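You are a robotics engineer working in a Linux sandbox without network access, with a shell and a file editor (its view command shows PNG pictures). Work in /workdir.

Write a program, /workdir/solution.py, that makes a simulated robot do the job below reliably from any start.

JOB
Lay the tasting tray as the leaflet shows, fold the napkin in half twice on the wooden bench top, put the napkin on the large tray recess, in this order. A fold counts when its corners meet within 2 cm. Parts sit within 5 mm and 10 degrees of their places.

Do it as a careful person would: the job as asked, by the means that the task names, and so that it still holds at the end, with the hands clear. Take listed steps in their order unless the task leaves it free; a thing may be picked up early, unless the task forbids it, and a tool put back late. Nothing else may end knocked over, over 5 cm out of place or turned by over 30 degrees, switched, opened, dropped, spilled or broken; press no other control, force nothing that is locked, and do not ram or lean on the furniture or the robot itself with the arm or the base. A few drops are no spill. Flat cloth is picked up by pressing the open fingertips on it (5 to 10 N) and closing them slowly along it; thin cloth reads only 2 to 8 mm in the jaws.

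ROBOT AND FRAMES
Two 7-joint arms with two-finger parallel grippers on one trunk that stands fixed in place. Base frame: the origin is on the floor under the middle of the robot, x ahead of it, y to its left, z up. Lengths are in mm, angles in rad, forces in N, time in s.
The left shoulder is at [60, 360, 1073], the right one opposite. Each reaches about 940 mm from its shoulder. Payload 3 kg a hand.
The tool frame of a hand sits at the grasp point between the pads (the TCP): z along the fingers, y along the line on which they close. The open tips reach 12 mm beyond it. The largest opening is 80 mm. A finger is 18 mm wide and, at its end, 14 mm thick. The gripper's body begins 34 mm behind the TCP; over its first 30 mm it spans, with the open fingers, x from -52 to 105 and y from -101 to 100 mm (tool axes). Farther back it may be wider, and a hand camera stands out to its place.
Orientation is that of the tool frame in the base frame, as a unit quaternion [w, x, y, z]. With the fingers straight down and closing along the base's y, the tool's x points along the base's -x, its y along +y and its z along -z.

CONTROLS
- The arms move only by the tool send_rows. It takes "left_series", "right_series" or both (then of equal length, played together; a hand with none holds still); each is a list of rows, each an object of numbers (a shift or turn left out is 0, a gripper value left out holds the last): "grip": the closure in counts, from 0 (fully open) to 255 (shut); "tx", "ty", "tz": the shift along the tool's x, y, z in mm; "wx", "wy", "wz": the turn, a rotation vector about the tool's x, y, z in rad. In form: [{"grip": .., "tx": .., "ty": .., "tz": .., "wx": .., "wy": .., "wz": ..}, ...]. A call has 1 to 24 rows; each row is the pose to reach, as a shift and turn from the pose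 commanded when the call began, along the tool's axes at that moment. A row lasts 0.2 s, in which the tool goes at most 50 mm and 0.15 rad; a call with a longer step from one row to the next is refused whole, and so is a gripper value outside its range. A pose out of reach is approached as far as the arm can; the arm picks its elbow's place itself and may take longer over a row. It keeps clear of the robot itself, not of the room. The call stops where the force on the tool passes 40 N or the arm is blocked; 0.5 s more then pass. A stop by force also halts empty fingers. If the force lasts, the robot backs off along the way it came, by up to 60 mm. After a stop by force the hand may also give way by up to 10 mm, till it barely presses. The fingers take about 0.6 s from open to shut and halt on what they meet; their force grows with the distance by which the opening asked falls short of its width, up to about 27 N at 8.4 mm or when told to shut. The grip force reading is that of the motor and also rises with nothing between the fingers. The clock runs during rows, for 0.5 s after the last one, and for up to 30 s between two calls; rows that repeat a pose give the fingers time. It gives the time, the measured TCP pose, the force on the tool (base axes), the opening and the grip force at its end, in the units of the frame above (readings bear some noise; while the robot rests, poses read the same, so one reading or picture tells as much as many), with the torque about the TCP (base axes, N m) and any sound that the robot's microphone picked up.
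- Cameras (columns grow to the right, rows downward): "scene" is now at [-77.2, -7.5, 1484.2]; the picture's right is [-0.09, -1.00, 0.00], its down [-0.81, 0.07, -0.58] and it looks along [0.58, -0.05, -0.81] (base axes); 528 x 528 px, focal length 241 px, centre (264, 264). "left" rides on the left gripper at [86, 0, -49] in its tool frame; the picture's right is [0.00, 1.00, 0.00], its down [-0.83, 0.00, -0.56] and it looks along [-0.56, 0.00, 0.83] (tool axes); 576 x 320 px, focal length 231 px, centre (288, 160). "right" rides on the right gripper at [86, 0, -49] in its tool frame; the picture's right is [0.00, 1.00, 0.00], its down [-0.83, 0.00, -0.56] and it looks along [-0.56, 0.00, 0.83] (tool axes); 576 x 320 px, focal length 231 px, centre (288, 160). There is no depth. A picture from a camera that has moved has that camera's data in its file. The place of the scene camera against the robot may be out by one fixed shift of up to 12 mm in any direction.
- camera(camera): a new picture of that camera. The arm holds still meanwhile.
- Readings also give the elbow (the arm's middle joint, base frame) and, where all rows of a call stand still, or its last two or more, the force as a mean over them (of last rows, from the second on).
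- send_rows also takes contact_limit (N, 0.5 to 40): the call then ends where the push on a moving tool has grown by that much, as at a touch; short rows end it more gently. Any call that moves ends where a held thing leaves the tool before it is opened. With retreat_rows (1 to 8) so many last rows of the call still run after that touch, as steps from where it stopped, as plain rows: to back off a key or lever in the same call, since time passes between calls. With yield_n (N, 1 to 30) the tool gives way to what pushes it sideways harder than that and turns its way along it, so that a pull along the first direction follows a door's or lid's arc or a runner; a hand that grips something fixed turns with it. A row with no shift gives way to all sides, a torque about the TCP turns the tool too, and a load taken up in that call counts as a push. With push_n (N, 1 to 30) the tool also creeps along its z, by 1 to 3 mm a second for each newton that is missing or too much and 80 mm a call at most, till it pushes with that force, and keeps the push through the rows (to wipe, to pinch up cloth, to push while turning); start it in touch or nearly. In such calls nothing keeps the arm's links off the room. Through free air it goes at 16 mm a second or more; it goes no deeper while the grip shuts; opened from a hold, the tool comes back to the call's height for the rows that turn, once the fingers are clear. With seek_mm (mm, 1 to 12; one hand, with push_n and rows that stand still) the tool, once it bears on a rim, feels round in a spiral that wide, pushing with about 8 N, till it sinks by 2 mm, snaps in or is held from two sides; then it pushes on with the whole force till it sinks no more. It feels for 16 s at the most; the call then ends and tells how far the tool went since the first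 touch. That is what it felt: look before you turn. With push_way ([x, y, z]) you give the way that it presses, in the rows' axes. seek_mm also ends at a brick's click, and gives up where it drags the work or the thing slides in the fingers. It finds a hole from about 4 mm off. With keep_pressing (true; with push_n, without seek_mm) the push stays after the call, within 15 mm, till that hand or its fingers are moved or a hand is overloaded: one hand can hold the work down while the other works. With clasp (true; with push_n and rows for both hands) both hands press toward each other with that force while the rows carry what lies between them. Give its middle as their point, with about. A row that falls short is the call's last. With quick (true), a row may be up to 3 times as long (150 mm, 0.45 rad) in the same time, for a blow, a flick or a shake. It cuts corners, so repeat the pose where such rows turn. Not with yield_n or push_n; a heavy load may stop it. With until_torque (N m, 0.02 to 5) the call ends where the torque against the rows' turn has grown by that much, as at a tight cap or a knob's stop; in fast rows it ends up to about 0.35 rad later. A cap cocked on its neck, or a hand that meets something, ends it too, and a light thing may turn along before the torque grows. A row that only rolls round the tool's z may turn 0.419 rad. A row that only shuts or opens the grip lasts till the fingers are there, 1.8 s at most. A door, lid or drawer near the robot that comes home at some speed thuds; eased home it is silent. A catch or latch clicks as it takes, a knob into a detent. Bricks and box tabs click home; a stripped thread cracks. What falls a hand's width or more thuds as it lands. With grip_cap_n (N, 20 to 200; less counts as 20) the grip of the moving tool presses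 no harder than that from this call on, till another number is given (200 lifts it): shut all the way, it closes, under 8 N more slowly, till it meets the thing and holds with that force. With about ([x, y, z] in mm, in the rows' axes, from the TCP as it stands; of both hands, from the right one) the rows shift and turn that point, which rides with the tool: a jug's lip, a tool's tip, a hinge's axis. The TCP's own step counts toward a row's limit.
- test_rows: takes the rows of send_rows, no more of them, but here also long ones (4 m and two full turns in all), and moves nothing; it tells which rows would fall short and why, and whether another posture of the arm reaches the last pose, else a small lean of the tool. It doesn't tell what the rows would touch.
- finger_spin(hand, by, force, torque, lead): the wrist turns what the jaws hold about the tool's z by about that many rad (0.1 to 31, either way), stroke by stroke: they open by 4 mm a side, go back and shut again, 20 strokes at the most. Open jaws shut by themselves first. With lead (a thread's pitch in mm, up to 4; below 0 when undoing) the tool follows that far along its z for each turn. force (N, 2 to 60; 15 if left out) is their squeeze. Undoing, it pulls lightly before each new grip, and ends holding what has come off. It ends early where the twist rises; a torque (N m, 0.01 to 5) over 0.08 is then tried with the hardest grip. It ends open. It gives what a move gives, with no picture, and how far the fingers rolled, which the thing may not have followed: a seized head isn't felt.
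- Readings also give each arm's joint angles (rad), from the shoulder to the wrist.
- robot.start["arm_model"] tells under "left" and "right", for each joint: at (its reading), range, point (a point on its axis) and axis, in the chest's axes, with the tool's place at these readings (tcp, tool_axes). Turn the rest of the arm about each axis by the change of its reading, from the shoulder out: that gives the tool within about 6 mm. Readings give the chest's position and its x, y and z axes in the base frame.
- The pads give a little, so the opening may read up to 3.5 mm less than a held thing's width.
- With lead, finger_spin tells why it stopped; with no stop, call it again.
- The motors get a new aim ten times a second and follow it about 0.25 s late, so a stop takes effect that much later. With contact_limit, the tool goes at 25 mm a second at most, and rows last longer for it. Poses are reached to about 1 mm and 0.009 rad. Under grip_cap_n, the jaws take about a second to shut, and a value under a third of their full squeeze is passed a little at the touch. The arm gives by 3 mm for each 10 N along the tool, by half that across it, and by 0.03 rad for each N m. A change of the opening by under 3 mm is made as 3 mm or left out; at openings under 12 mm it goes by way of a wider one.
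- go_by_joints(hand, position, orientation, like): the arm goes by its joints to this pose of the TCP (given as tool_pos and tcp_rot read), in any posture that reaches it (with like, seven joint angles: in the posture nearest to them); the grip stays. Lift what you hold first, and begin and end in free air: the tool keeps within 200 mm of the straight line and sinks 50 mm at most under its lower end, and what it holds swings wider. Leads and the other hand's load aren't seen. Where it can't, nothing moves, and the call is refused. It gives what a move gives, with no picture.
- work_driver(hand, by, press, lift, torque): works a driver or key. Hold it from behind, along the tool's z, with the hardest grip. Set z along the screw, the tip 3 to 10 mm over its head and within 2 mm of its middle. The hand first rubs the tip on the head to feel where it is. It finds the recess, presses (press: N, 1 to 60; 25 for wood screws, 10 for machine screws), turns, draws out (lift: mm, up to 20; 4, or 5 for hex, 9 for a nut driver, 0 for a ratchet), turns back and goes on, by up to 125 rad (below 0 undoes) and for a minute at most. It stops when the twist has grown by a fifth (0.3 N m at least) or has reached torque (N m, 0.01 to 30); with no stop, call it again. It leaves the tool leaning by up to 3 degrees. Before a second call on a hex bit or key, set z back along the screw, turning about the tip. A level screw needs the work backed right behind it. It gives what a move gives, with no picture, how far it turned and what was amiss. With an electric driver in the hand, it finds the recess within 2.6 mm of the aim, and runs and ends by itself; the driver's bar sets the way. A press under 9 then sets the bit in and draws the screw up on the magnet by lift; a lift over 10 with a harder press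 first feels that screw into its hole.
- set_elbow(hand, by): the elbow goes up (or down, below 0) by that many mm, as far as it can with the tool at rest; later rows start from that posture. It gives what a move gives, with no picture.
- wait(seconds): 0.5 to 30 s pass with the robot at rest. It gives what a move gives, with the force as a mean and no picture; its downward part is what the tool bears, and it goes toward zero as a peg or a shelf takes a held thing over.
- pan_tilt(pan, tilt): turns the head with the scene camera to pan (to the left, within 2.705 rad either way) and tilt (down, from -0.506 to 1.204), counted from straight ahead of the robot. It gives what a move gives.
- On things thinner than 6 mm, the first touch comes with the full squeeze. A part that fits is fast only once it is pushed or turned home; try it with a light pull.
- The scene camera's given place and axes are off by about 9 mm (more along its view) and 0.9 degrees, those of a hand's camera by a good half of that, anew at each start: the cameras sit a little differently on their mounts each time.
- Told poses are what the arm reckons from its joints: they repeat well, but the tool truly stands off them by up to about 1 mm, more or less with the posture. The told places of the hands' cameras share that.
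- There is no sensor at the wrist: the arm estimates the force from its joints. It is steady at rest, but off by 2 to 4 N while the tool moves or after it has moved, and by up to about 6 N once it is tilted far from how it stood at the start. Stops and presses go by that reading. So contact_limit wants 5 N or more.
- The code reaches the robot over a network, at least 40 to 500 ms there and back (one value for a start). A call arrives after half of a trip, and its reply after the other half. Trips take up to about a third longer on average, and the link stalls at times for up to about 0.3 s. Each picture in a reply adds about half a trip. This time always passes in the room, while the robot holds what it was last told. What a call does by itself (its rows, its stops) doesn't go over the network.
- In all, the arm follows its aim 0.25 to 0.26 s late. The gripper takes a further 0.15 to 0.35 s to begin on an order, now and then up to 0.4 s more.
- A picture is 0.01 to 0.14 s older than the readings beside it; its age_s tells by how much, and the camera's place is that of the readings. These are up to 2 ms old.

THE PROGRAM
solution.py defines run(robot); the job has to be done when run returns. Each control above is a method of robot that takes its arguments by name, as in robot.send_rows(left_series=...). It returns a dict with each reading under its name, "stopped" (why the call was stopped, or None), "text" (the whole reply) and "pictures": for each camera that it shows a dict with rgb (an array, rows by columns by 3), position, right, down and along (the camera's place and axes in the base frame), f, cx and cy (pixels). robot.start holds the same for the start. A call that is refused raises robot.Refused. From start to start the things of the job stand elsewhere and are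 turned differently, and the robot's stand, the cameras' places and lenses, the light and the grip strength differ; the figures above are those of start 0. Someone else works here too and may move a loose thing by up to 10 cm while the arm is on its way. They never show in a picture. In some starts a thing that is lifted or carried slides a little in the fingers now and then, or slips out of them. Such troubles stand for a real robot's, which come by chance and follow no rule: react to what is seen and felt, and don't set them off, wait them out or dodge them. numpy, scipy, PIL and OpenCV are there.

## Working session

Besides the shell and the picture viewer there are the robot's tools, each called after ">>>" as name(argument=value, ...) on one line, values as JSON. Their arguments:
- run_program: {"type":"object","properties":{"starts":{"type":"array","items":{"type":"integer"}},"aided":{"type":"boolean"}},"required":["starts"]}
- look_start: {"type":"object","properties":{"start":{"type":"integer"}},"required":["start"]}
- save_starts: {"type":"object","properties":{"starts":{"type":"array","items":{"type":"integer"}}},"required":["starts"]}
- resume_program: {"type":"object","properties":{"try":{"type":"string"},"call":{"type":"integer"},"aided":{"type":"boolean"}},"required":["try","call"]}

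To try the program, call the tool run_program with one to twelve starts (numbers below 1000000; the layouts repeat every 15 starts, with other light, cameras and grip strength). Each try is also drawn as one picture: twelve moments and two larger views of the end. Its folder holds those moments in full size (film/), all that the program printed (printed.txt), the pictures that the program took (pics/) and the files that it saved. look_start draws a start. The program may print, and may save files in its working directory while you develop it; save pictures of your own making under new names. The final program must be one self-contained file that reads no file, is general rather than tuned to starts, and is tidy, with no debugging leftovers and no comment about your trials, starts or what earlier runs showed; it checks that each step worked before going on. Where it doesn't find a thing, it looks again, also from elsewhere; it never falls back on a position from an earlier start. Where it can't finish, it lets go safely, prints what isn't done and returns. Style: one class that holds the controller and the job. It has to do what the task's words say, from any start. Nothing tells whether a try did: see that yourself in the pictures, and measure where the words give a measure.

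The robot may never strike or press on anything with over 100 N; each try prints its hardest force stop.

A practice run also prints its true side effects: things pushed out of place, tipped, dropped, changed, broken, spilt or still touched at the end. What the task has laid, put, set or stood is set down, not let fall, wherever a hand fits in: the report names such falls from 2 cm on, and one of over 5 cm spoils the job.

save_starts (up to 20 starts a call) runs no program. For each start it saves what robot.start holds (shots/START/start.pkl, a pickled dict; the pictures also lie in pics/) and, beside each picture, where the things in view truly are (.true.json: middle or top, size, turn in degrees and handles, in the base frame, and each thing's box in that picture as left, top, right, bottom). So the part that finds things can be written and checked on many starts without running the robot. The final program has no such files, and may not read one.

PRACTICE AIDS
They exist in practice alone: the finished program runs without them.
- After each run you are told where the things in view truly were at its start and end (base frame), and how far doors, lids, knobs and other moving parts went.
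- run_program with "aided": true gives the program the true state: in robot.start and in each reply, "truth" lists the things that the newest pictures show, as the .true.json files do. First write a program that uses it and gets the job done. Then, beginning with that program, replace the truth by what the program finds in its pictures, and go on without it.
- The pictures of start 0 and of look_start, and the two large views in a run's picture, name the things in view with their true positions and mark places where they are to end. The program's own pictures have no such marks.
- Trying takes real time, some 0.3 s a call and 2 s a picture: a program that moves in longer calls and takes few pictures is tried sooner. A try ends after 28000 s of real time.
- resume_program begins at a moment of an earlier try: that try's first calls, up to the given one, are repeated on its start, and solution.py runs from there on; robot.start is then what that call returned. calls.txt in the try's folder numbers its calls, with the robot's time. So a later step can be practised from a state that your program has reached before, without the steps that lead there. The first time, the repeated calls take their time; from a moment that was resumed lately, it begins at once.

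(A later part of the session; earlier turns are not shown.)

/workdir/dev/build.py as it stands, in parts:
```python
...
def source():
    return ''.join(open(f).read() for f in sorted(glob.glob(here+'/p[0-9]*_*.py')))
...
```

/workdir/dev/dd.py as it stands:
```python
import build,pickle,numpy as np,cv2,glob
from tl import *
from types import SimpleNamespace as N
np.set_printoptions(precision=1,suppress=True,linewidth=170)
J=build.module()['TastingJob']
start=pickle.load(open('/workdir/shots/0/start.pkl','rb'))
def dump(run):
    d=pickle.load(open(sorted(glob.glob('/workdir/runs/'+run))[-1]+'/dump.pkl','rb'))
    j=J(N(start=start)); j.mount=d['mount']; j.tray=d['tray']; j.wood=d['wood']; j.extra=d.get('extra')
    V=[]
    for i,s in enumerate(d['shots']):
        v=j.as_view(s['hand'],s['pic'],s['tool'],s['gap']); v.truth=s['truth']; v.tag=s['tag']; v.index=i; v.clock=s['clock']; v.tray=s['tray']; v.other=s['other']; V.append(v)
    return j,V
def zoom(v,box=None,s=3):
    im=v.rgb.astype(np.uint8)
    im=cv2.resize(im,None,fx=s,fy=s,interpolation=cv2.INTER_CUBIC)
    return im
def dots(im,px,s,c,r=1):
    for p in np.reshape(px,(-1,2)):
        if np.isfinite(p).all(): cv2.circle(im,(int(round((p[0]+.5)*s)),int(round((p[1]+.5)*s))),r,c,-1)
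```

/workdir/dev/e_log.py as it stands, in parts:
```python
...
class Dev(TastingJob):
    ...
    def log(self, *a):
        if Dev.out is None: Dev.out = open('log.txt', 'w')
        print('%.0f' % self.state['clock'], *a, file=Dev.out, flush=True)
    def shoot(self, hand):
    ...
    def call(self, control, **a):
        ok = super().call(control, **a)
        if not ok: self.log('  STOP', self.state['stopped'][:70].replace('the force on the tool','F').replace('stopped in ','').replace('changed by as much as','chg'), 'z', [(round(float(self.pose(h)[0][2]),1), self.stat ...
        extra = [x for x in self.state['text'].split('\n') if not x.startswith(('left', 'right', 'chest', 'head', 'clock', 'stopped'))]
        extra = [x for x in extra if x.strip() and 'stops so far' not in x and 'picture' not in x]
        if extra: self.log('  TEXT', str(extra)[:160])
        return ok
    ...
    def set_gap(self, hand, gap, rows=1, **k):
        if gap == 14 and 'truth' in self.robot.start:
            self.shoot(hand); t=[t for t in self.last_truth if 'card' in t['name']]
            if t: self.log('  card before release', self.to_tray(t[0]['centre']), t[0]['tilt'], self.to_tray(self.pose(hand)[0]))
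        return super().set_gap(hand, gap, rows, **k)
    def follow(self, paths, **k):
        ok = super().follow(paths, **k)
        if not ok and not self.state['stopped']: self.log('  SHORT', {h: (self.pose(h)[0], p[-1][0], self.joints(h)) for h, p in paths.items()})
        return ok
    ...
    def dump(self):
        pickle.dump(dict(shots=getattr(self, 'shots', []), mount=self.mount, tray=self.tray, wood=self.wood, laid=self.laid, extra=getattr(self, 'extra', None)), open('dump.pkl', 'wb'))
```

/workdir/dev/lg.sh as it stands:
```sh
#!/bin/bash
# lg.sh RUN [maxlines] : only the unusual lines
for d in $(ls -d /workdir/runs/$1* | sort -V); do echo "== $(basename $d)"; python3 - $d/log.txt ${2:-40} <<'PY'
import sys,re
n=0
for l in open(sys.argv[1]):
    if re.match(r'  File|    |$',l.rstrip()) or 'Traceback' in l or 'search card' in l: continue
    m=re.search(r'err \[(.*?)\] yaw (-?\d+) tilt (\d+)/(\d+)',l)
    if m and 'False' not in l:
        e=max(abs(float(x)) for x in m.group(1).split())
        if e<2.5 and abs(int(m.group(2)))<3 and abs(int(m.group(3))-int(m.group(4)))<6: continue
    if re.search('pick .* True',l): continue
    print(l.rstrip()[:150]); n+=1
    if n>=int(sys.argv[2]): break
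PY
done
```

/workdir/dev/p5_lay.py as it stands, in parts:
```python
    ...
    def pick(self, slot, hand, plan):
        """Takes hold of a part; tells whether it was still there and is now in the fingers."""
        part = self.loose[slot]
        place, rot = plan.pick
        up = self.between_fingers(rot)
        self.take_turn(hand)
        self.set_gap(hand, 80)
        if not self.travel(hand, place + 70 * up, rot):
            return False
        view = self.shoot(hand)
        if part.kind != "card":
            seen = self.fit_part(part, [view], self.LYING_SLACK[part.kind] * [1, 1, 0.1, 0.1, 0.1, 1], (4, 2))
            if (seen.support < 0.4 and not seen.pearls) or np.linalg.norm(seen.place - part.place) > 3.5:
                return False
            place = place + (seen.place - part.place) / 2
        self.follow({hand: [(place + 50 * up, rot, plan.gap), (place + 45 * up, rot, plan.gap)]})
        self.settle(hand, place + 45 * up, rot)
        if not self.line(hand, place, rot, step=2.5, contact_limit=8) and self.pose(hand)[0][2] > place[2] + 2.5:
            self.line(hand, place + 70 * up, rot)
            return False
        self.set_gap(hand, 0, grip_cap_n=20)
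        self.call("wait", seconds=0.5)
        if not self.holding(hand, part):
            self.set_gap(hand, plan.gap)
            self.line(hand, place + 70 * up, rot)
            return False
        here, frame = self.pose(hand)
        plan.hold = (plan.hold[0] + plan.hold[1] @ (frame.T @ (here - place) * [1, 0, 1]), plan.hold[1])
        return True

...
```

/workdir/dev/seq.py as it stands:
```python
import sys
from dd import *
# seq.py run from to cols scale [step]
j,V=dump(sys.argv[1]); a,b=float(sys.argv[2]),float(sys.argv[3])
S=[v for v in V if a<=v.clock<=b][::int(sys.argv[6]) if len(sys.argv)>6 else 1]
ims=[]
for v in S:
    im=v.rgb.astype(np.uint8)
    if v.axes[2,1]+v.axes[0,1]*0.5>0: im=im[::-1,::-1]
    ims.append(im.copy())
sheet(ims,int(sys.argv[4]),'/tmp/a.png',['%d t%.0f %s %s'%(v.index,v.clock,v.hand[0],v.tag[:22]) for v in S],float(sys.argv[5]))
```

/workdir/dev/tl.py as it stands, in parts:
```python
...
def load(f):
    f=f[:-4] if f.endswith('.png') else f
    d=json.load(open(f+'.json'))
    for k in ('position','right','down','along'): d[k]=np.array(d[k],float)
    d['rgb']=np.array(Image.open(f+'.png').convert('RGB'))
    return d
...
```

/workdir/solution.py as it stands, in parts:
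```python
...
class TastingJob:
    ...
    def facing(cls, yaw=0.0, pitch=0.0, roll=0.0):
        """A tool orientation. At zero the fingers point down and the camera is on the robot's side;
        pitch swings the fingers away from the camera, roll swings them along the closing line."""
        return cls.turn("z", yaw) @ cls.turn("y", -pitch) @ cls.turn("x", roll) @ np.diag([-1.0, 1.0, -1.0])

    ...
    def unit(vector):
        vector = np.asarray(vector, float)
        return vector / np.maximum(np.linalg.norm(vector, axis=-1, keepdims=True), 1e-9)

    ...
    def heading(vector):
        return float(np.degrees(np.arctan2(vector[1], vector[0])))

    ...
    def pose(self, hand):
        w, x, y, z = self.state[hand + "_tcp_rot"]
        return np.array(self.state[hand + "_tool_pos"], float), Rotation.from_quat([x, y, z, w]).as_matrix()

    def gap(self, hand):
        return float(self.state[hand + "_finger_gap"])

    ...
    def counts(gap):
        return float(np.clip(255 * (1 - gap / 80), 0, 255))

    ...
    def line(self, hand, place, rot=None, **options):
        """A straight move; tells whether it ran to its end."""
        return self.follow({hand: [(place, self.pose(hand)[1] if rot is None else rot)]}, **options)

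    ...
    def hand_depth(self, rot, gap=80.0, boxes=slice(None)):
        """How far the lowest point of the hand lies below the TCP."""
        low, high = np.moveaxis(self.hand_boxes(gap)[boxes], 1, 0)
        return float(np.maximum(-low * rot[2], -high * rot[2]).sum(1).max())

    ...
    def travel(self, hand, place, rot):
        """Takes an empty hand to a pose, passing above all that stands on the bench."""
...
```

>>> run_program(starts=[1,4,5,13,6,9], aided=true)

```text
start 1: the program ran to its end; ended at 538 s after 286 calls; force stops 0; side effects: none; picture: runs/010_start1/film.png
truly, at the start (base frame, mm): tasting tray middle [841.0, -161.0, 747.0], turned -91.0 degrees; flavour card middle [689.0, 194.0, 773.0], turned -77.0 degrees; iced petit four middle [628.0, -146.0, 763.0], turned 91.0 degrees; iced petit four middle [603.0, 19.0, 761.0], turned -89.0 degrees; iced petit four middle [671.0, -231.0, 763.0], turned 85.0 degrees; iced petit four middle [628.0, -49.0, 763.0], turned 78.0 degrees; cake fork middle [594.0, -339.0, 746.0], turned 163.0 degrees; cake fork middle [692.0, -365.0, 746.0], turned 1.0 degrees; napkin middle [769.0, 231.0, 757.0], its own corners [[746.0, 321.0, 742.0], [732.0, 242.0, 749.0], [831.0, 117.0, 741.0], [781.0, 278.0, 761.0]], 25% lying open; wooden bench top top [874.0, 370.0, 740.0], turned -90.0 degrees; large tray recess top [843.0, -59.0, 749.0], turned -91.0 degrees; clothes peg middle [642.0, 395.0, 748.0], turned -10.0 degrees; sample plate middle [654.0, -90.0, 743.0], turned -91.0 degrees
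truly, at the end (base frame, mm): tasting tray middle [841.0, -161.0, 747.0], turned -91.0 degrees; flavour card middle [918.0, -262.0, 782.0], turned -91.0 degrees; iced petit four middle [853.0, -204.0, 766.0], turned 89.0 degrees; iced petit four middle [852.0, -269.0, 767.0], turned 179.0 degrees; iced petit four middle [784.0, -203.0, 766.0], turned 89.0 degrees; iced petit four middle [782.0, -268.0, 766.0], turned 89.0 degrees; cake fork middle [816.0, -320.0, 755.0], turned -91.0 degrees; cake fork middle [814.0, -354.0, 755.0], turned -91.0 degrees; napkin middle [769.0, 231.0, 757.0], its own corners [[746.0, 321.0, 742.0], [732.0, 242.0, 749.0], [831.0, 117.0, 741.0], [781.0, 278.0, 761.0]], 25% lying open; wooden bench top top [874.0, 370.0, 740.0], turned -90.0 degrees; large tray recess top [843.0, -59.0, 749.0], turned -91.0 degrees; clothes peg middle [642.0, 395.0, 748.0], turned -10.0 degrees

start 4: the program ran to its end; ended at 550 s after 298 calls; force stops 0; side effects: none; picture: runs/010_start4/film.png
truly, at the start (base frame, mm): tasting tray middle [800.0, -234.0, 747.0], turned -87.0 degrees; flavour card middle [593.0, 83.0, 773.0], turned -107.0 degrees; iced petit four middle [627.0, -184.0, 763.0], turned -86.0 degrees; iced petit four middle [728.0, 38.0, 758.0], turned -138.0 degrees; iced petit four middle [600.0, -265.0, 763.0], turned -76.0 degrees; iced petit four middle [575.0, -31.0, 761.0], turned -74.0 degrees; cake fork middle [597.0, -411.0, 746.0], turned 11.0 degrees; cake fork middle [645.0, -391.0, 746.0], turned 6.0 degrees; napkin middle [822.0, 156.0, 758.0], its own corners [[801.0, 248.0, 741.0], [767.0, 168.0, 741.0], [824.0, -15.0, 741.0], [858.0, 207.0, 743.0]], 31% lying open; wooden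 bench top top [874.0, 320.0, 740.0], turned -90.0 degrees; large tray recess top [794.0, -133.0, 749.0], turned -87.0 degrees; sample plate middle [627.0, -145.0, 743.0], turned -90.0 degrees; clothes peg middle [642.0, 345.0, 748.0], turned -10.0 degrees
truly, at the end (base frame, mm): tasting tray middle [800.0, -236.0, 747.0], turned -87.0 degrees; flavour card middle [884.0, -331.0, 782.0], turned -87.0 degrees; iced petit four middle [814.0, -278.0, 766.0], turned 93.0 degrees; iced petit four middle [819.0, -343.0, 767.0], turned 3.0 degrees; iced petit four middle [744.0, -282.0, 766.0], turned 93.0 degrees; iced petit four middle [748.0, -348.0, 766.0], turned -177.0 degrees; cake fork middle [787.0, -396.0, 755.0], turned -87.0 degrees; cake fork middle [788.0, -428.0, 755.0], turned -86.0 degrees; napkin middle [822.0, 156.0, 758.0], its own corners [[801.0, 248.0, 741.0], [767.0, 168.0, 741.0], [824.0, -15.0, 741.0], [858.0, 207.0, 743.0]], 31% lying open; wooden bench top top [874.0, 320.0, 740.0], turned -90.0 degrees; large tray recess top [794.0, -134.0, 749.0], turned -87.0 degrees; clothes peg middle [642.0, 345.0, 748.0], turned -10.0 degrees

start 5: the program ran to its end; ended at 443 s after 279 calls; force stops 0; side effects: none; picture: runs/010_start5/film.png
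truly, at the start (base frame, mm): tasting tray middle [815.0, -287.0, 747.0], turned -87.0 degrees; flavour card middle [618.0, 69.0, 773.0], turned -102.0 degrees; iced petit four middle [654.0, -252.0, 763.0], turned 78.0 degrees; iced petit four middle [626.0, -328.0, 764.0], turned -173.0 degrees; iced petit four middle [673.0, 92.0, 757.0], turned 168.0 degrees; iced petit four middle [585.0, -136.0, 762.0], turned -9.0 degrees; cake fork middle [563.0, -325.0, 746.0], turned 177.0 degrees; cake fork middle [659.0, -440.0, 746.0], turned 4.0 degrees; napkin middle [812.0, 108.0, 758.0], its own corners [[796.0, 202.0, 742.0], [768.0, 112.0, 741.0], [843.0, -27.0, 741.0], [853.0, 147.0, 745.0]], 27% lying open; wooden bench top top [874.0, 270.0, 740.0], turned -90.0 degrees; large tray recess top [811.0, -185.0, 749.0], turned -87.0 degrees; clothes peg middle [642.0, 295.0, 748.0], turned -10.0 degrees
truly, at the end (base frame, mm): tasting tray middle [815.0, -287.0, 747.0], turned -87.0 degrees; flavour card middle [898.0, -384.0, 782.0], turned -87.0 degrees; iced petit four middle [830.0, -330.0, 766.0], turned -178.0 degrees; iced petit four middle [833.0, -396.0, 767.0], turned 2.0 degrees; iced petit four middle [759.0, -333.0, 766.0], turned 3.0 degrees; iced petit four middle [762.0, -398.0, 766.0], turned -177.0 degrees; cake fork middle [801.0, -482.0, 755.0], turned -88.0 degrees; cake fork middle [800.0, -448.0, 755.0], turned -88.0 degrees; napkin middle [812.0, 108.0, 758.0], its own corners [[796.0, 202.0, 742.0], [768.0, 112.0, 741.0], [843.0, -27.0, 741.0], [853.0, 147.0, 745.0]], 27% lying open; wooden bench top top [874.0, 270.0, 740.0], turned -90.0 degrees; large tray recess top [810.0, -186.0, 749.0], turned -87.0 degrees; clothes peg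 middle [642.0, 295.0, 748.0], turned -10.0 degrees; sample plate middle [623.0, -195.0, 743.0], turned -91.0 degrees

start 13: the program ran to its end; ended at 510 s after 326 calls; force stops 0; side effects: none; picture: runs/010_start13/film.png
truly, at the start (base frame, mm): tasting tray middle [823.0, -244.0, 747.0], turned -87.0 degrees; flavour card middle [622.0, 136.0, 773.0], turned -87.0 degrees; iced petit four middle [598.0, -51.0, 763.0], turned 70.0 degrees; iced petit four middle [684.0, 110.0, 758.0], turned -48.0 degrees; iced petit four middle [650.0, -261.0, 763.0], turned 79.0 degrees; iced petit four middle [647.0, -119.0, 763.0], turned -26.0 degrees; cake fork middle [560.0, -189.0, 746.0], turned 180.0 degrees; cake fork middle [610.0, -376.0, 746.0], turned 153.0 degrees; napkin middle [808.0, 211.0, 757.0], its own corners [[813.0, 298.0, 742.0], [771.0, 222.0, 741.0], [844.0, 76.0, 741.0], [897.0, 252.0, 741.0]], 26% lying open; wooden bench top top [874.0, 320.0, 740.0], turned -90.0 degrees; large tray recess top [817.0, -142.0, 749.0], turned -87.0 degrees; sample plate middle [627.0, -145.0, 743.0], turned -90.0 degrees; clothes peg middle [642.0, 345.0, 748.0], turned -10.0 degrees
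truly, at the end (base frame, mm): tasting tray middle [823.0, -242.0, 747.0], turned -87.0 degrees; flavour card middle [908.0, -336.0, 782.0], turned -87.0 degrees; iced petit four middle [839.0, -283.0, 766.0], turned -176.0 degrees; iced petit four middle [843.0, -350.0, 767.0], turned -177.0 degrees; iced petit four middle [768.0, -289.0, 766.0], turned -176.0 degrees; iced petit four middle [772.0, -355.0, 766.0], turned 93.0 degrees; cake fork middle [810.0, -403.0, 755.0], turned -86.0 degrees; cake fork middle [814.0, -436.0, 755.0], turned -87.0 degrees; napkin middle [808.0, 211.0, 757.0], its own corners [[813.0, 298.0, 742.0], [771.0, 222.0, 741.0], [844.0, 76.0, 741.0], [897.0, 252.0, 741.0]], 26% lying open; wooden bench top top [874.0, 320.0, 740.0], turned -90.0 degrees; large tray recess top [817.0, -140.0, 749.0], turned -87.0 degrees; clothes peg middle [642.0, 345.0, 748.0], turned -10.0 degrees

start 6: the program ran to its end; ended at 633 s after 313 calls; force stops 0; side effects: none; picture: runs/010_start6/film.png
truly, at the start (base frame, mm): tasting tray middle [819.0, -194.0, 747.0], turned -90.0 degrees; flavour card middle [628.0, 165.0, 773.0], turned -91.0 degrees; iced petit four middle [685.0, 114.0, 757.0], turned -142.0 degrees; iced petit four middle [586.0, -42.0, 762.0], turned -171.0 degrees; iced petit four middle [621.0, -228.0, 763.0], turned -170.0 degrees; iced petit four middle [681.0, 244.0, 757.0], turned 95.0 degrees; cake fork middle [586.0, -365.0, 746.0], turned -161.0 degrees; cake fork middle [663.0, -347.0, 746.0], turned -3.0 degrees; napkin middle [826.0, 265.0, 759.0], its own corners [[808.0, 359.0, 741.0], [784.0, 275.0, 741.0], [862.0, 129.0, 741.0], [912.0, 313.0, 741.0]], 25% lying open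; wooden bench top top [874.0, 370.0, 740.0], turned -90.0 degrees; large tray recess top [818.0, -92.0, 749.0], turned -90.0 degrees; clothes peg middle [642.0, 395.0, 748.0], turned -10.0 degrees; sample plate middle [634.0, -106.0, 743.0], turned -86.0 degrees
truly, at the end (base frame, mm): tasting tray middle [818.0, -194.0, 747.0], turned -90.0 degrees; flavour card middle [897.0, -294.0, 782.0], turned -90.0 degrees; iced petit four middle [831.0, -238.0, 766.0], turned 90.0 degrees; iced petit four middle [832.0, -304.0, 767.0], turned 90.0 degrees; iced petit four middle [760.0, -238.0, 766.0], turned 90.0 degrees; iced petit four middle [760.0, -303.0, 766.0], turned 90.0 degrees; cake fork middle [796.0, -353.0, 755.0], turned -90.0 degrees; cake fork middle [796.0, -387.0, 755.0], turned -90.0 degrees; napkin middle [826.0, 265.0, 759.0], its own corners [[808.0, 359.0, 741.0], [784.0, 275.0, 741.0], [862.0, 129.0, 741.0], [912.0, 313.0, 741.0]], 25% lying open; wooden bench top top [874.0, 370.0, 740.0], turned -90.0 degrees; large tray recess top [818.0, -92.0, 749.0], turned -90.0 degrees; clothes peg middle [642.0, 395.0, 748.0], turned -10.0 degrees

start 9: the program ran to its end; ended at 565 s after 310 calls; force stops 0; side effects: none; picture: runs/010_start9/film.png
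truly, at the start (base frame, mm): tasting tray middle [803.0, -187.0, 747.0], turned -92.0 degrees; flavour card middle [727.0, 143.0, 773.0], turned -85.0 degrees; iced petit four middle [596.0, -117.0, 763.0], turned 27.0 degrees; iced petit four middle [669.0, 237.0, 758.0], turned -175.0 degrees; iced petit four middle [581.0, -205.0, 762.0], turned -153.0 degrees; iced petit four middle [602.0, 48.0, 763.0], turned 1.0 degrees; cake fork middle [600.0, -354.0, 746.0], turned -8.0 degrees; cake fork middle [650.0, -329.0, 746.0], turned -11.0 degrees; napkin middle [813.0, 230.0, 757.0], its own corners [[798.0, 333.0, 741.0], [767.0, 249.0, 741.0], [836.0, 89.0, 741.0], [922.0, 303.0, 741.0]], 35% lying open; wooden bench top top [874.0, 370.0, 740.0], turned -90.0 degrees; large tray recess top [806.0, -85.0, 749.0], turned -92.0 degrees; sample plate middle [627.0, -83.0, 743.0], turned -90.0 degrees; clothes peg middle [642.0, 395.0, 748.0], turned -10.0 degrees
truly, at the end (base frame, mm): tasting tray middle [803.0, -187.0, 747.0], turned -92.0 degrees; flavour card middle [878.0, -291.0, 782.0], turned -92.0 degrees; iced petit four middle [813.0, -230.0, 766.0], turned -2.0 degrees; iced petit four middle [811.0, -296.0, 767.0], turned 178.0 degrees; iced petit four middle [743.0, -228.0, 766.0], turned 178.0 degrees; iced petit four middle [741.0, -294.0, 766.0], turned -2.0 degrees; cake fork middle [774.0, -345.0, 755.0], turned -92.0 degrees; cake fork middle [773.0, -380.0, 755.0], turned -92.0 degrees; napkin middle [813.0, 230.0, 757.0], its own corners [[798.0, 333.0, 741.0], [767.0, 249.0, 741.0], [836.0, 89.0, 741.0], [922.0, 303.0, 741.0]], 35% lying open; wooden bench top top [874.0, 370.0, 740.0], turned -90.0 degrees; large tray recess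 top [806.0, -86.0, 749.0], turned -92.0 degrees; clothes peg middle [642.0, 395.0, 748.0], turned -10.0 degrees
```

```bash
cd /workdir/dev; ./lg.sh 010
```

```text
== 010_start1
208   carried chocolate True 39.4 err [-0.2  0.1 18.3] yaw -0 tilt 1/0
214   STOP row 13 (right hand): F changed by as mu z [(789.9, [-2.1, -0.3, 0.4])]
338   card before release [-69.   59.8  33.4] 0 [-69.5  59.7  50.2]
390   STOP row 12 (right hand): F changed by as mu z [(797.3, [-1.9, 0.8, -0.8])]
394   card before release [ 65.6 -99.7  33.4] 22 [ 60.7 -99.7  46.6]
520   STOP row 12 (right hand): F changed by as mu z [(766.5, [-0.1, 0.1, 0.5])]
538 LAID
== 010_start4
373   STOP row 12 (right hand): F changed by as mu z [(800.0, [-0.2, -0.5, -0.4])]
377   card before release [  68.1 -101.2   33.1] 17 [  63.5 -100.    47.9]
403 inspect inner fork [ 602.1 -436.6  746.1] 0.93 err [-0.1  0.9 -0.1] yaw -0 tilt 0/9
461 inspect outer fork [ 647.6 -417.   745.9] 0.84 err [-0.2  0.9 -0.4] yaw -0 tilt 0/11
482   STOP row 5 (right hand): the held thing left the tool; the comma z [(800.1, [0.4, -0.8, 1.1])]
482   carried outer fork False 4.9 err [ 1.2 -8.4 44.4] yaw 0 tilt 0/0
482 TROUBLE the way of the fork was blocked
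498 inspect outer fork [ 646.6 -406.9  746.4] 1.00 err [-0.1  1.  -0.2] yaw -0 tilt 0/13
550 LAID
== 010_start5
322   STOP row 11 (right hand): F changed by as mu z [(800.0, [-1.4, -2.7, 0.9])]
326   card before release [ 66.1 -98.7  33.9] 17 [ 63.2 -99.6  48.3]
385 search outer fork
397 inspect outer fork [ 565.7 -298.8  746.6] 0.86 err [ 1.7 -0.8  0.2] yaw 1 tilt 0/20
443 LAID
== 010_start6
476   STOP row 12 (right hand): F changed by as mu z [(798.0, [0.1, 0.2, 1.0])]
480   card before release [ 67.4 -99.4  35.8] 18 [ 63.3 -99.   48.1]
632 LAID
== 010_start9
412   STOP row 10 (right hand): F changed by as mu z [(800.1, [0.6, 0.1, 0.9])]
417   card before release [  67.  -100.5   33.1] 18 [  62.9 -100.2   48.7]
565 LAID
== 010_start13
207 inspect raspberry [683.3 110.4 757. ] 0.88 err [-0.7  0.4 -1. ] yaw 0 tilt 0/6
237   carried raspberry True 39.6 err [-1.2  1.1 -1.5] yaw 0 tilt 6/0
305   STOP row 12 (right hand): F changed by as mu z [(799.9, [0.0, 0.7, 2.0])]
309   card before release [  68.2 -100.    33.9] 17 [ 63.9 -99.8  48.7]
343   STOP row 19 (right hand): F changed by as mu z [(758.1, [-0.5, 2.4, 2.1])]
344 pick inner fork right False cost 0.0 [26.   0.   9.5] pitch 0 lean 0 gap 35.0 0.0
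368   STOP row 19 (right hand): F changed by as mu z [(758.3, [0.4, 1.5, 1.3])]
369 pick inner fork right False cost 0.0 [26.   0.   9.5] pitch 0 lean 0 gap 35.0 0.1
451 pick outer fork right False cost 0.0 [26.   0.   9.5] pitch 0 lean 0 gap 34.1 0.0
460 inspect outer fork [ 683.3 -362.2  744.4] 0.94 err [ 1.2  0.  -1.9] yaw 1 tilt 0/12
510 LAID
```

```bash
cd /workdir/dev; sed -i 's/self.pose(hand)\[0\]\[2\] > place\[2\] + 2.5:/self.pose(hand)[0][2] > place[2] + 4.5:/' p5_lay.py
cat > rb.py <<'EOF'
# rb.py RUN e_x.py... : dev build with the state of RUN's dump embedded, for resume_program
import sys,pickle,base64,glob,build,os
d=sorted(glob.glob('/workdir/runs/'+sys.argv[1]))[-1]
D=pickle.load(open(d+'/dump.pkl','rb')); s=int(d.split('start')[-1].split('_')[0])%15
D.pop('shots'); D.pop('extra',None)
D['model']=D.get('model') or pickle.load(open('/workdir/shots/%d/start.pkl'%s,'rb'))['arm_model']
src=build.source().rstrip('\n')+'\n'+open('e_log.py').read()+'''
import base64
def resumed(robot, cls=None):
    D = pickle.loads(base64.b64decode(%r))
    robot.start.setdefault('arm_model', D['model'])
    j = (cls or Dev)(robot)
    j.mount, j.tray, j.wood, j.laid = D['mount'], D['tray'], D['wood'], D['laid']
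    for k, v in D.get('more', {}).items(): setattr(j, k, v)
    return j
'''%base64.b64encode(pickle.dumps(D)).decode()+''.join(open(f).read() for f in sys.argv[2:])
open('/workdir/solution.py','w').write(src); compile(src,'s','exec')
print(os.path.basename(d),open(d+'/calls.txt').read().strip().split('\n')[-1])
EOF
cat > e_cloth.py <<'EOF'


class Cl(Dev):
    show_napkin = True
    def corners(self, hand='left'):
        v = self.shoot(hand)
        t = [t for t in v.truth if t['name'] == 'napkin']
        if not t:
            t = [t for t in self.robot.camera(camera='scene')['truth'] if t['name'] == 'napkin']
        return np.array(t[0]['own_corners'], float)
    def xpinch(self, hand, point, yaw, gap=30, pitch=0, push=7, rows=4):
        rot = self.facing(yaw, pitch)
        down = np.r_[point[:2], self.bench + self.hand_depth(rot, gap, slice(2, None))] - rot[:, 2] * [1, 1, 0] * 10
        self.set_gap(hand, gap)
        assert self.travel(hand, down + 50 * self.UP, rot)
        self.line(hand, down + 12 * self.UP, rot)
        self.shoot(hand)
        ok = self.line(hand, down - 6 * self.UP, rot, step=1.5, contact_limit=6)
        self.log('touch', self.pose(hand)[0], self.state[hand + '_force'])
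        self.call('send_rows', **{hand + '_series': [{}, {}, {}] + [{'grip': self.counts(g)} for g in np.linspace(gap, 0, rows + 1)[1:]]}, push_n=push)
        self.log('pinched', self.pose(hand)[0], self.state[hand + '_force'], self.gap(hand), self.state[hand + '_grasp_force'])
        self.shoot(hand)
        self.line(hand, self.pose(hand)[0] + 40 * self.UP, rot, step=8)
        self.log('lifted', self.gap(hand), self.state[hand + '_grasp_force'])
        self.shoot(hand)
    def cam(self, hand, place, yaw, pitch):
        rot = self.facing(yaw, pitch)
        ok = self.travel(hand, np.array(place, float) - rot @ self.CAMERA_IN_TOOL, rot)
        if not ok: self.log('cam unreachable', place, yaw, pitch)
        return self.shoot(hand)
EOF
cat > e_1.py <<'EOF'


def run(robot):
    j = resumed(robot, Cl)
    try:
        j.cam('left', (720, 220, 1060), 0, -20)
        c = j.corners()
        A = c[2]; way = j.unit((c.mean(0) - A) * [1, 1, 0])
        j.xpinch('left', A + 22 * way, j.heading(way) - 180, 24)
        R = j.pose('left')[1]
        j.follow({'left': [((790, 200, 950), R), ((700, 220, 1220), R)]}, step=25)
        j.call('wait', seconds=2)
        j.cam('right', (480, -60, 960), 52, 55)
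        j.shoot('left')
        for yaw in (-30, 30):
            j.line('left', (700, 220, 1220), j.facing(yaw)); j.call('wait', seconds=1); j.shoot('right')
        j.line('left', (600, 120, 1190), j.facing(45))
        j.call('wait', seconds=1); j.shoot('right')
        j.follow({'left': [((605, 125, 1130), j.facing(45)), ((850, 370, 790), j.facing(45))]}, step=20)
        j.shoot('right')
        j.cam('right', (600, 100, 1050), 45, 0)
    except Exception:
        j.log(traceback.format_exc())
    j.dump()
EOF
python3 rb.py 010_start9 e_cloth.py e_1.py
```

```text
010_start9 310 565.3 s go_by_joints
```

```bash
cd /workdir/dev && ls && wc -l p*_*.py e_*.py && cat e_cloth.py e_1.py e_log.py rb.py
```

```text
base0.py
build.py
cal.pkl
data.py
dd.py
e_1.py
e_cloth.py
e_collect.py
e_lay.py
e_log.py
lg.sh
p0_head.py
p1_motion.py
p2_vision.py
p3_tray.py
p4_parts.py
p5_lay.py
rb.py
seq.py
show.py
t_card.py
t_choc.py
t_col.py
t_hold.py
t_hold2.py
t_ik.py
t_like.py
t_pad.py
t_parts.py
t_shape.py
t_tray.py
t_tray2.py
tl.py
   37 p0_head.py
  204 p1_motion.py
   98 p2_vision.py
  114 p3_tray.py
  286 p4_parts.py
  498 p5_lay.py
   24 e_1.py
   30 e_cloth.py
   47 e_collect.py
   11 e_lay.py
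   65 e_log.py
 1414 total


class Cl(Dev):
    show_napkin = True
    def corners(self, hand='left'):
        v = self.shoot(hand)
        t = [t for t in v.truth if t['name'] == 'napkin']
        if not t:
            t = [t for t in self.robot.camera(camera='scene')['truth'] if t['name'] == 'napkin']
        return np.array(t[0]['own_corners'], float)
    def xpinch(self, hand, point, yaw, gap=30, pitch=0, push=7, rows=4):
        rot = self.facing(yaw, pitch)
        down = np.r_[point[:2], self.bench + self.hand_depth(rot, gap, slice(2, None))] - rot[:, 2] * [1, 1, 0] * 10
        self.set_gap(hand, gap)
        assert self.travel(hand, down + 50 * self.UP, rot)
        self.line(hand, down + 12 * self.UP, rot)
        self.shoot(hand)
        ok = self.line(hand, down - 6 * self.UP, rot, step=1.5, contact_limit=6)
        self.log('touch', self.pose(hand)[0], self.state[hand + '_force'])
        self.call('send_rows', **{hand + '_series': [{}, {}, {}] + [{'grip': self.counts(g)} for g in np.linspace(gap, 0, rows + 1)[1:]]}, push_n=push)
        self.log('pinched', self.pose(hand)[0], self.state[hand + '_force'], self.gap(hand), self.state[hand + '_grasp_force'])
        self.shoot(hand)
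        self.line(hand, self.pose(hand)[0] + 40 * self.UP, rot, step=8)
        self.log('lifted', self.gap(hand), self.state[hand + '_grasp_force'])
        self.shoot(hand)
    def cam(self, hand, place, yaw, pitch):
        rot = self.facing(yaw, pitch)
        ok = self.travel(hand, np.array(place, float) - rot @ self.CAMERA_IN_TOOL, rot)
        if not ok: self.log('cam unreachable', place, yaw, pitch)
        return self.shoot(hand)


def run(robot):
    j = resumed(robot, Cl)
    try:
        j.cam('left', (720, 220, 1060), 0, -20)
        c = j.corners()
        A = c[2]; way = j.unit((c.mean(0) - A) * [1, 1, 0])
        j.xpinch('left', A + 22 * way, j.heading(way) - 180, 24)
        R = j.pose('left')[1]
        j.follow({'left': [((790, 200, 950), R), ((700, 220, 1220), R)]}, step=25)
        j.call('wait', seconds=2)
        j.cam('right', (480, -60, 960), 52, 55)
        j.shoot('left')
        for yaw in (-30, 30):
            j.line('left', (700, 220, 1220), j.facing(yaw)); j.call('wait', seconds=1); j.shoot('right')
        j.line('left', (600, 120, 1190), j.facing(45))
        j.call('wait', seconds=1); j.shoot('right')
        j.follow({'left': [((605, 125, 1130), j.facing(45)), ((850, 370, 790), j.facing(45))]}, step=20)
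        j.shoot('right')
        j.cam('right', (600, 100, 1050), 45, 0)
    except Exception:
        j.log(traceback.format_exc())
    j.dump()


import pickle, traceback, time, os
np.set_printoptions(precision=1, suppress=True, linewidth=170)
class Dev(TastingJob):
    out = None
    def log(self, *a):
        if Dev.out is None: Dev.out = open('log.txt', 'w')
        print('%.0f' % self.state['clock'], *a, file=Dev.out, flush=True)
    def shoot(self, hand):
        o = self.robot.camera(camera=hand)
        v = self.as_view(hand, o['pictures'][hand], self.pose(hand), self.gap(hand))
        v.truth = o.get('truth', [])
        self.last_truth = v.truth
        self.shots = getattr(self, 'shots', [])
        import inspect
        tag = '/'.join(f.function for f in inspect.stack()[1:5] if f.function not in ('look_at', 'wrapped', 'run', '<listcomp>'))
        v.index = len(self.shots)
        self.shots.append(dict(hand=hand, pic=o['pictures'][hand], tool=v.tool, gap=v.gap, truth=v.truth, tag=tag, clock=self.state['clock'],
                               tray=None if self.tray is None else self.tray.copy(), other=self.pose('left' if hand == 'right' else 'right')))
        nap = [t for t in v.truth if t['name'] == 'napkin']
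        if nap and getattr(self, 'show_napkin', False): self.log('   shot', v.index, hand, tag, np.array(nap[0]['own_corners']).astype(int).tolist(), nap[0]['lies_open'])
        return v
    def call(self, control, **a):
        ok = super().call(control, **a)
        if not ok: self.log('  STOP', self.state['stopped'][:70].replace('the force on the tool','F').replace('stopped in ','').replace('changed by as much as','chg'), 'z', [(round(float(self.pose(h)[0][2]),1), self.state[h+'_force']) for h in self.HANDS if h+'_series' in a])
        extra = [x for x in self.state['text'].split('\n') if not x.startswith(('left', 'right', 'chest', 'head', 'clock', 'stopped'))]
        extra = [x for x in extra if x.strip() and 'stops so far' not in x and 'picture' not in x]
        if extra: self.log('  TEXT', str(extra)[:160])
        return ok
    def truth_of(self, part):
        key = {'cake': 'petit', 'fork': 'fork', 'card': 'card'}[part.kind]
        c = part.place + (27 * part.rot[:, 0] if part.kind == 'fork' else -4.4 * part.rot[:, 2] if part.kind == 'card' else 0)
        T = [t for t in self.last_truth if key in t['name']]
        if not T: return ''
        t = min(T, key=lambda t: np.linalg.norm(t['centre'] - c))
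        return 'err %s yaw %.0f tilt %s/%.0f' % (c - t['centre'], self.wrap(self.heading(part.rot[:, 0]) - t['yaw'] - 90, 90), t['tilt'], np.degrees(np.arccos(min(1, part.rot[2, 2]))))
    def inspect(self, slot):
        p = super().inspect(slot); self.log('inspect', slot, p.place, '%.2f' % p.support, self.truth_of(p)); return p
    def search_for(self, slot):
        self.log('search', slot); super().search_for(slot)
    def pick(self, slot, hand, plan):
        ok = super().pick(slot, hand, plan)
        self.log('pick', slot, hand, ok, 'cost %.1f' % plan.cost, plan.hold[0], 'pitch %.0f' % np.degrees(np.arcsin(plan.hold[1][2, 0])), 'lean', plan.lean, 'gap', self.gap(hand), self.state[hand + '_grasp_force']); return ok
    def put_down(self, slot, hand, plan, relay):
        try: super().put_down(slot, hand, plan, relay)
        except self.Trouble as e: self.log('TROUBLE', e); raise
    def carry(self, slot, hand, hold, place, rot):
        ok = super().carry(slot, hand, hold, place, rot)
        if 'truth' in self.robot.start:
            self.shoot(hand); self.log('  carried', slot, ok, self.gap(hand), self.truth_of(self.held_part(hand, self.loose[slot], hold)))
        return ok
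    def set_gap(self, hand, gap, rows=1, **k):
        if gap == 14 and 'truth' in self.robot.start:
            self.shoot(hand); t=[t for t in self.last_truth if 'card' in t['name']]
            if t: self.log('  card before release', self.to_tray(t[0]['centre']), t[0]['tilt'], self.to_tray(self.pose(hand)[0]))
        return super().set_gap(hand, gap, rows, **k)
    def follow(self, paths, **k):
        ok = super().follow(paths, **k)
        if not ok and not self.state['stopped']: self.log('  SHORT', {h: (self.pose(h)[0], p[-1][0], self.joints(h)) for h, p in paths.items()})
        return ok
    def check_seated(self, slot):
        ok = super().check_seated(slot); self.log('seated', slot, ok, self.report[0], '%.1f %.2f' % self.report[1:], self.truth_of(self.laid[slot] if ok else self.loose[slot])); return ok
    def dump(self):
        pickle.dump(dict(shots=getattr(self, 'shots', []), mount=self.mount, tray=self.tray, wood=self.wood, laid=self.laid, extra=getattr(self, 'extra', None)), open('dump.pkl', 'wb'))
# rb.py RUN e_x.py... : dev build with the state of RUN's dump embedded, for resume_program
import sys,pickle,base64,glob,build,os
d=sorted(glob.glob('/workdir/runs/'+sys.argv[1]))[-1]
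D=pickle.load(open(d+'/dump.pkl','rb')); s=int(d.split('start')[-1].split('_')[0])%15
D.pop('shots'); D.pop('extra',None)
D['model']=D.get('model') or pickle.load(open('/workdir/shots/%d/start.pkl'%s,'rb'))['arm_model']
src=build.source().rstrip('\n')+'\n'+open('e_log.py').read()+'''
import base64
def resumed(robot, cls=None):
    D = pickle.loads(base64.b64decode(%r))
    robot.start.setdefault('arm_model', D['model'])
    j = (cls or Dev)(robot)
    j.mount, j.tray, j.wood, j.laid = D['mount'], D['tray'], D['wood'], D['laid']
    for k, v in D.get('more', {}).items(): setattr(j, k, v)
    return j
'''%base64.b64encode(pickle.dumps(D)).decode()+''.join(open(f).read() for f in sys.argv[2:])
open('/workdir/solution.py','w').write(src); compile(src,'s','exec')
print(os.path.basename(d),open(d+'/calls.txt').read().strip().split('\n')[-1])
```

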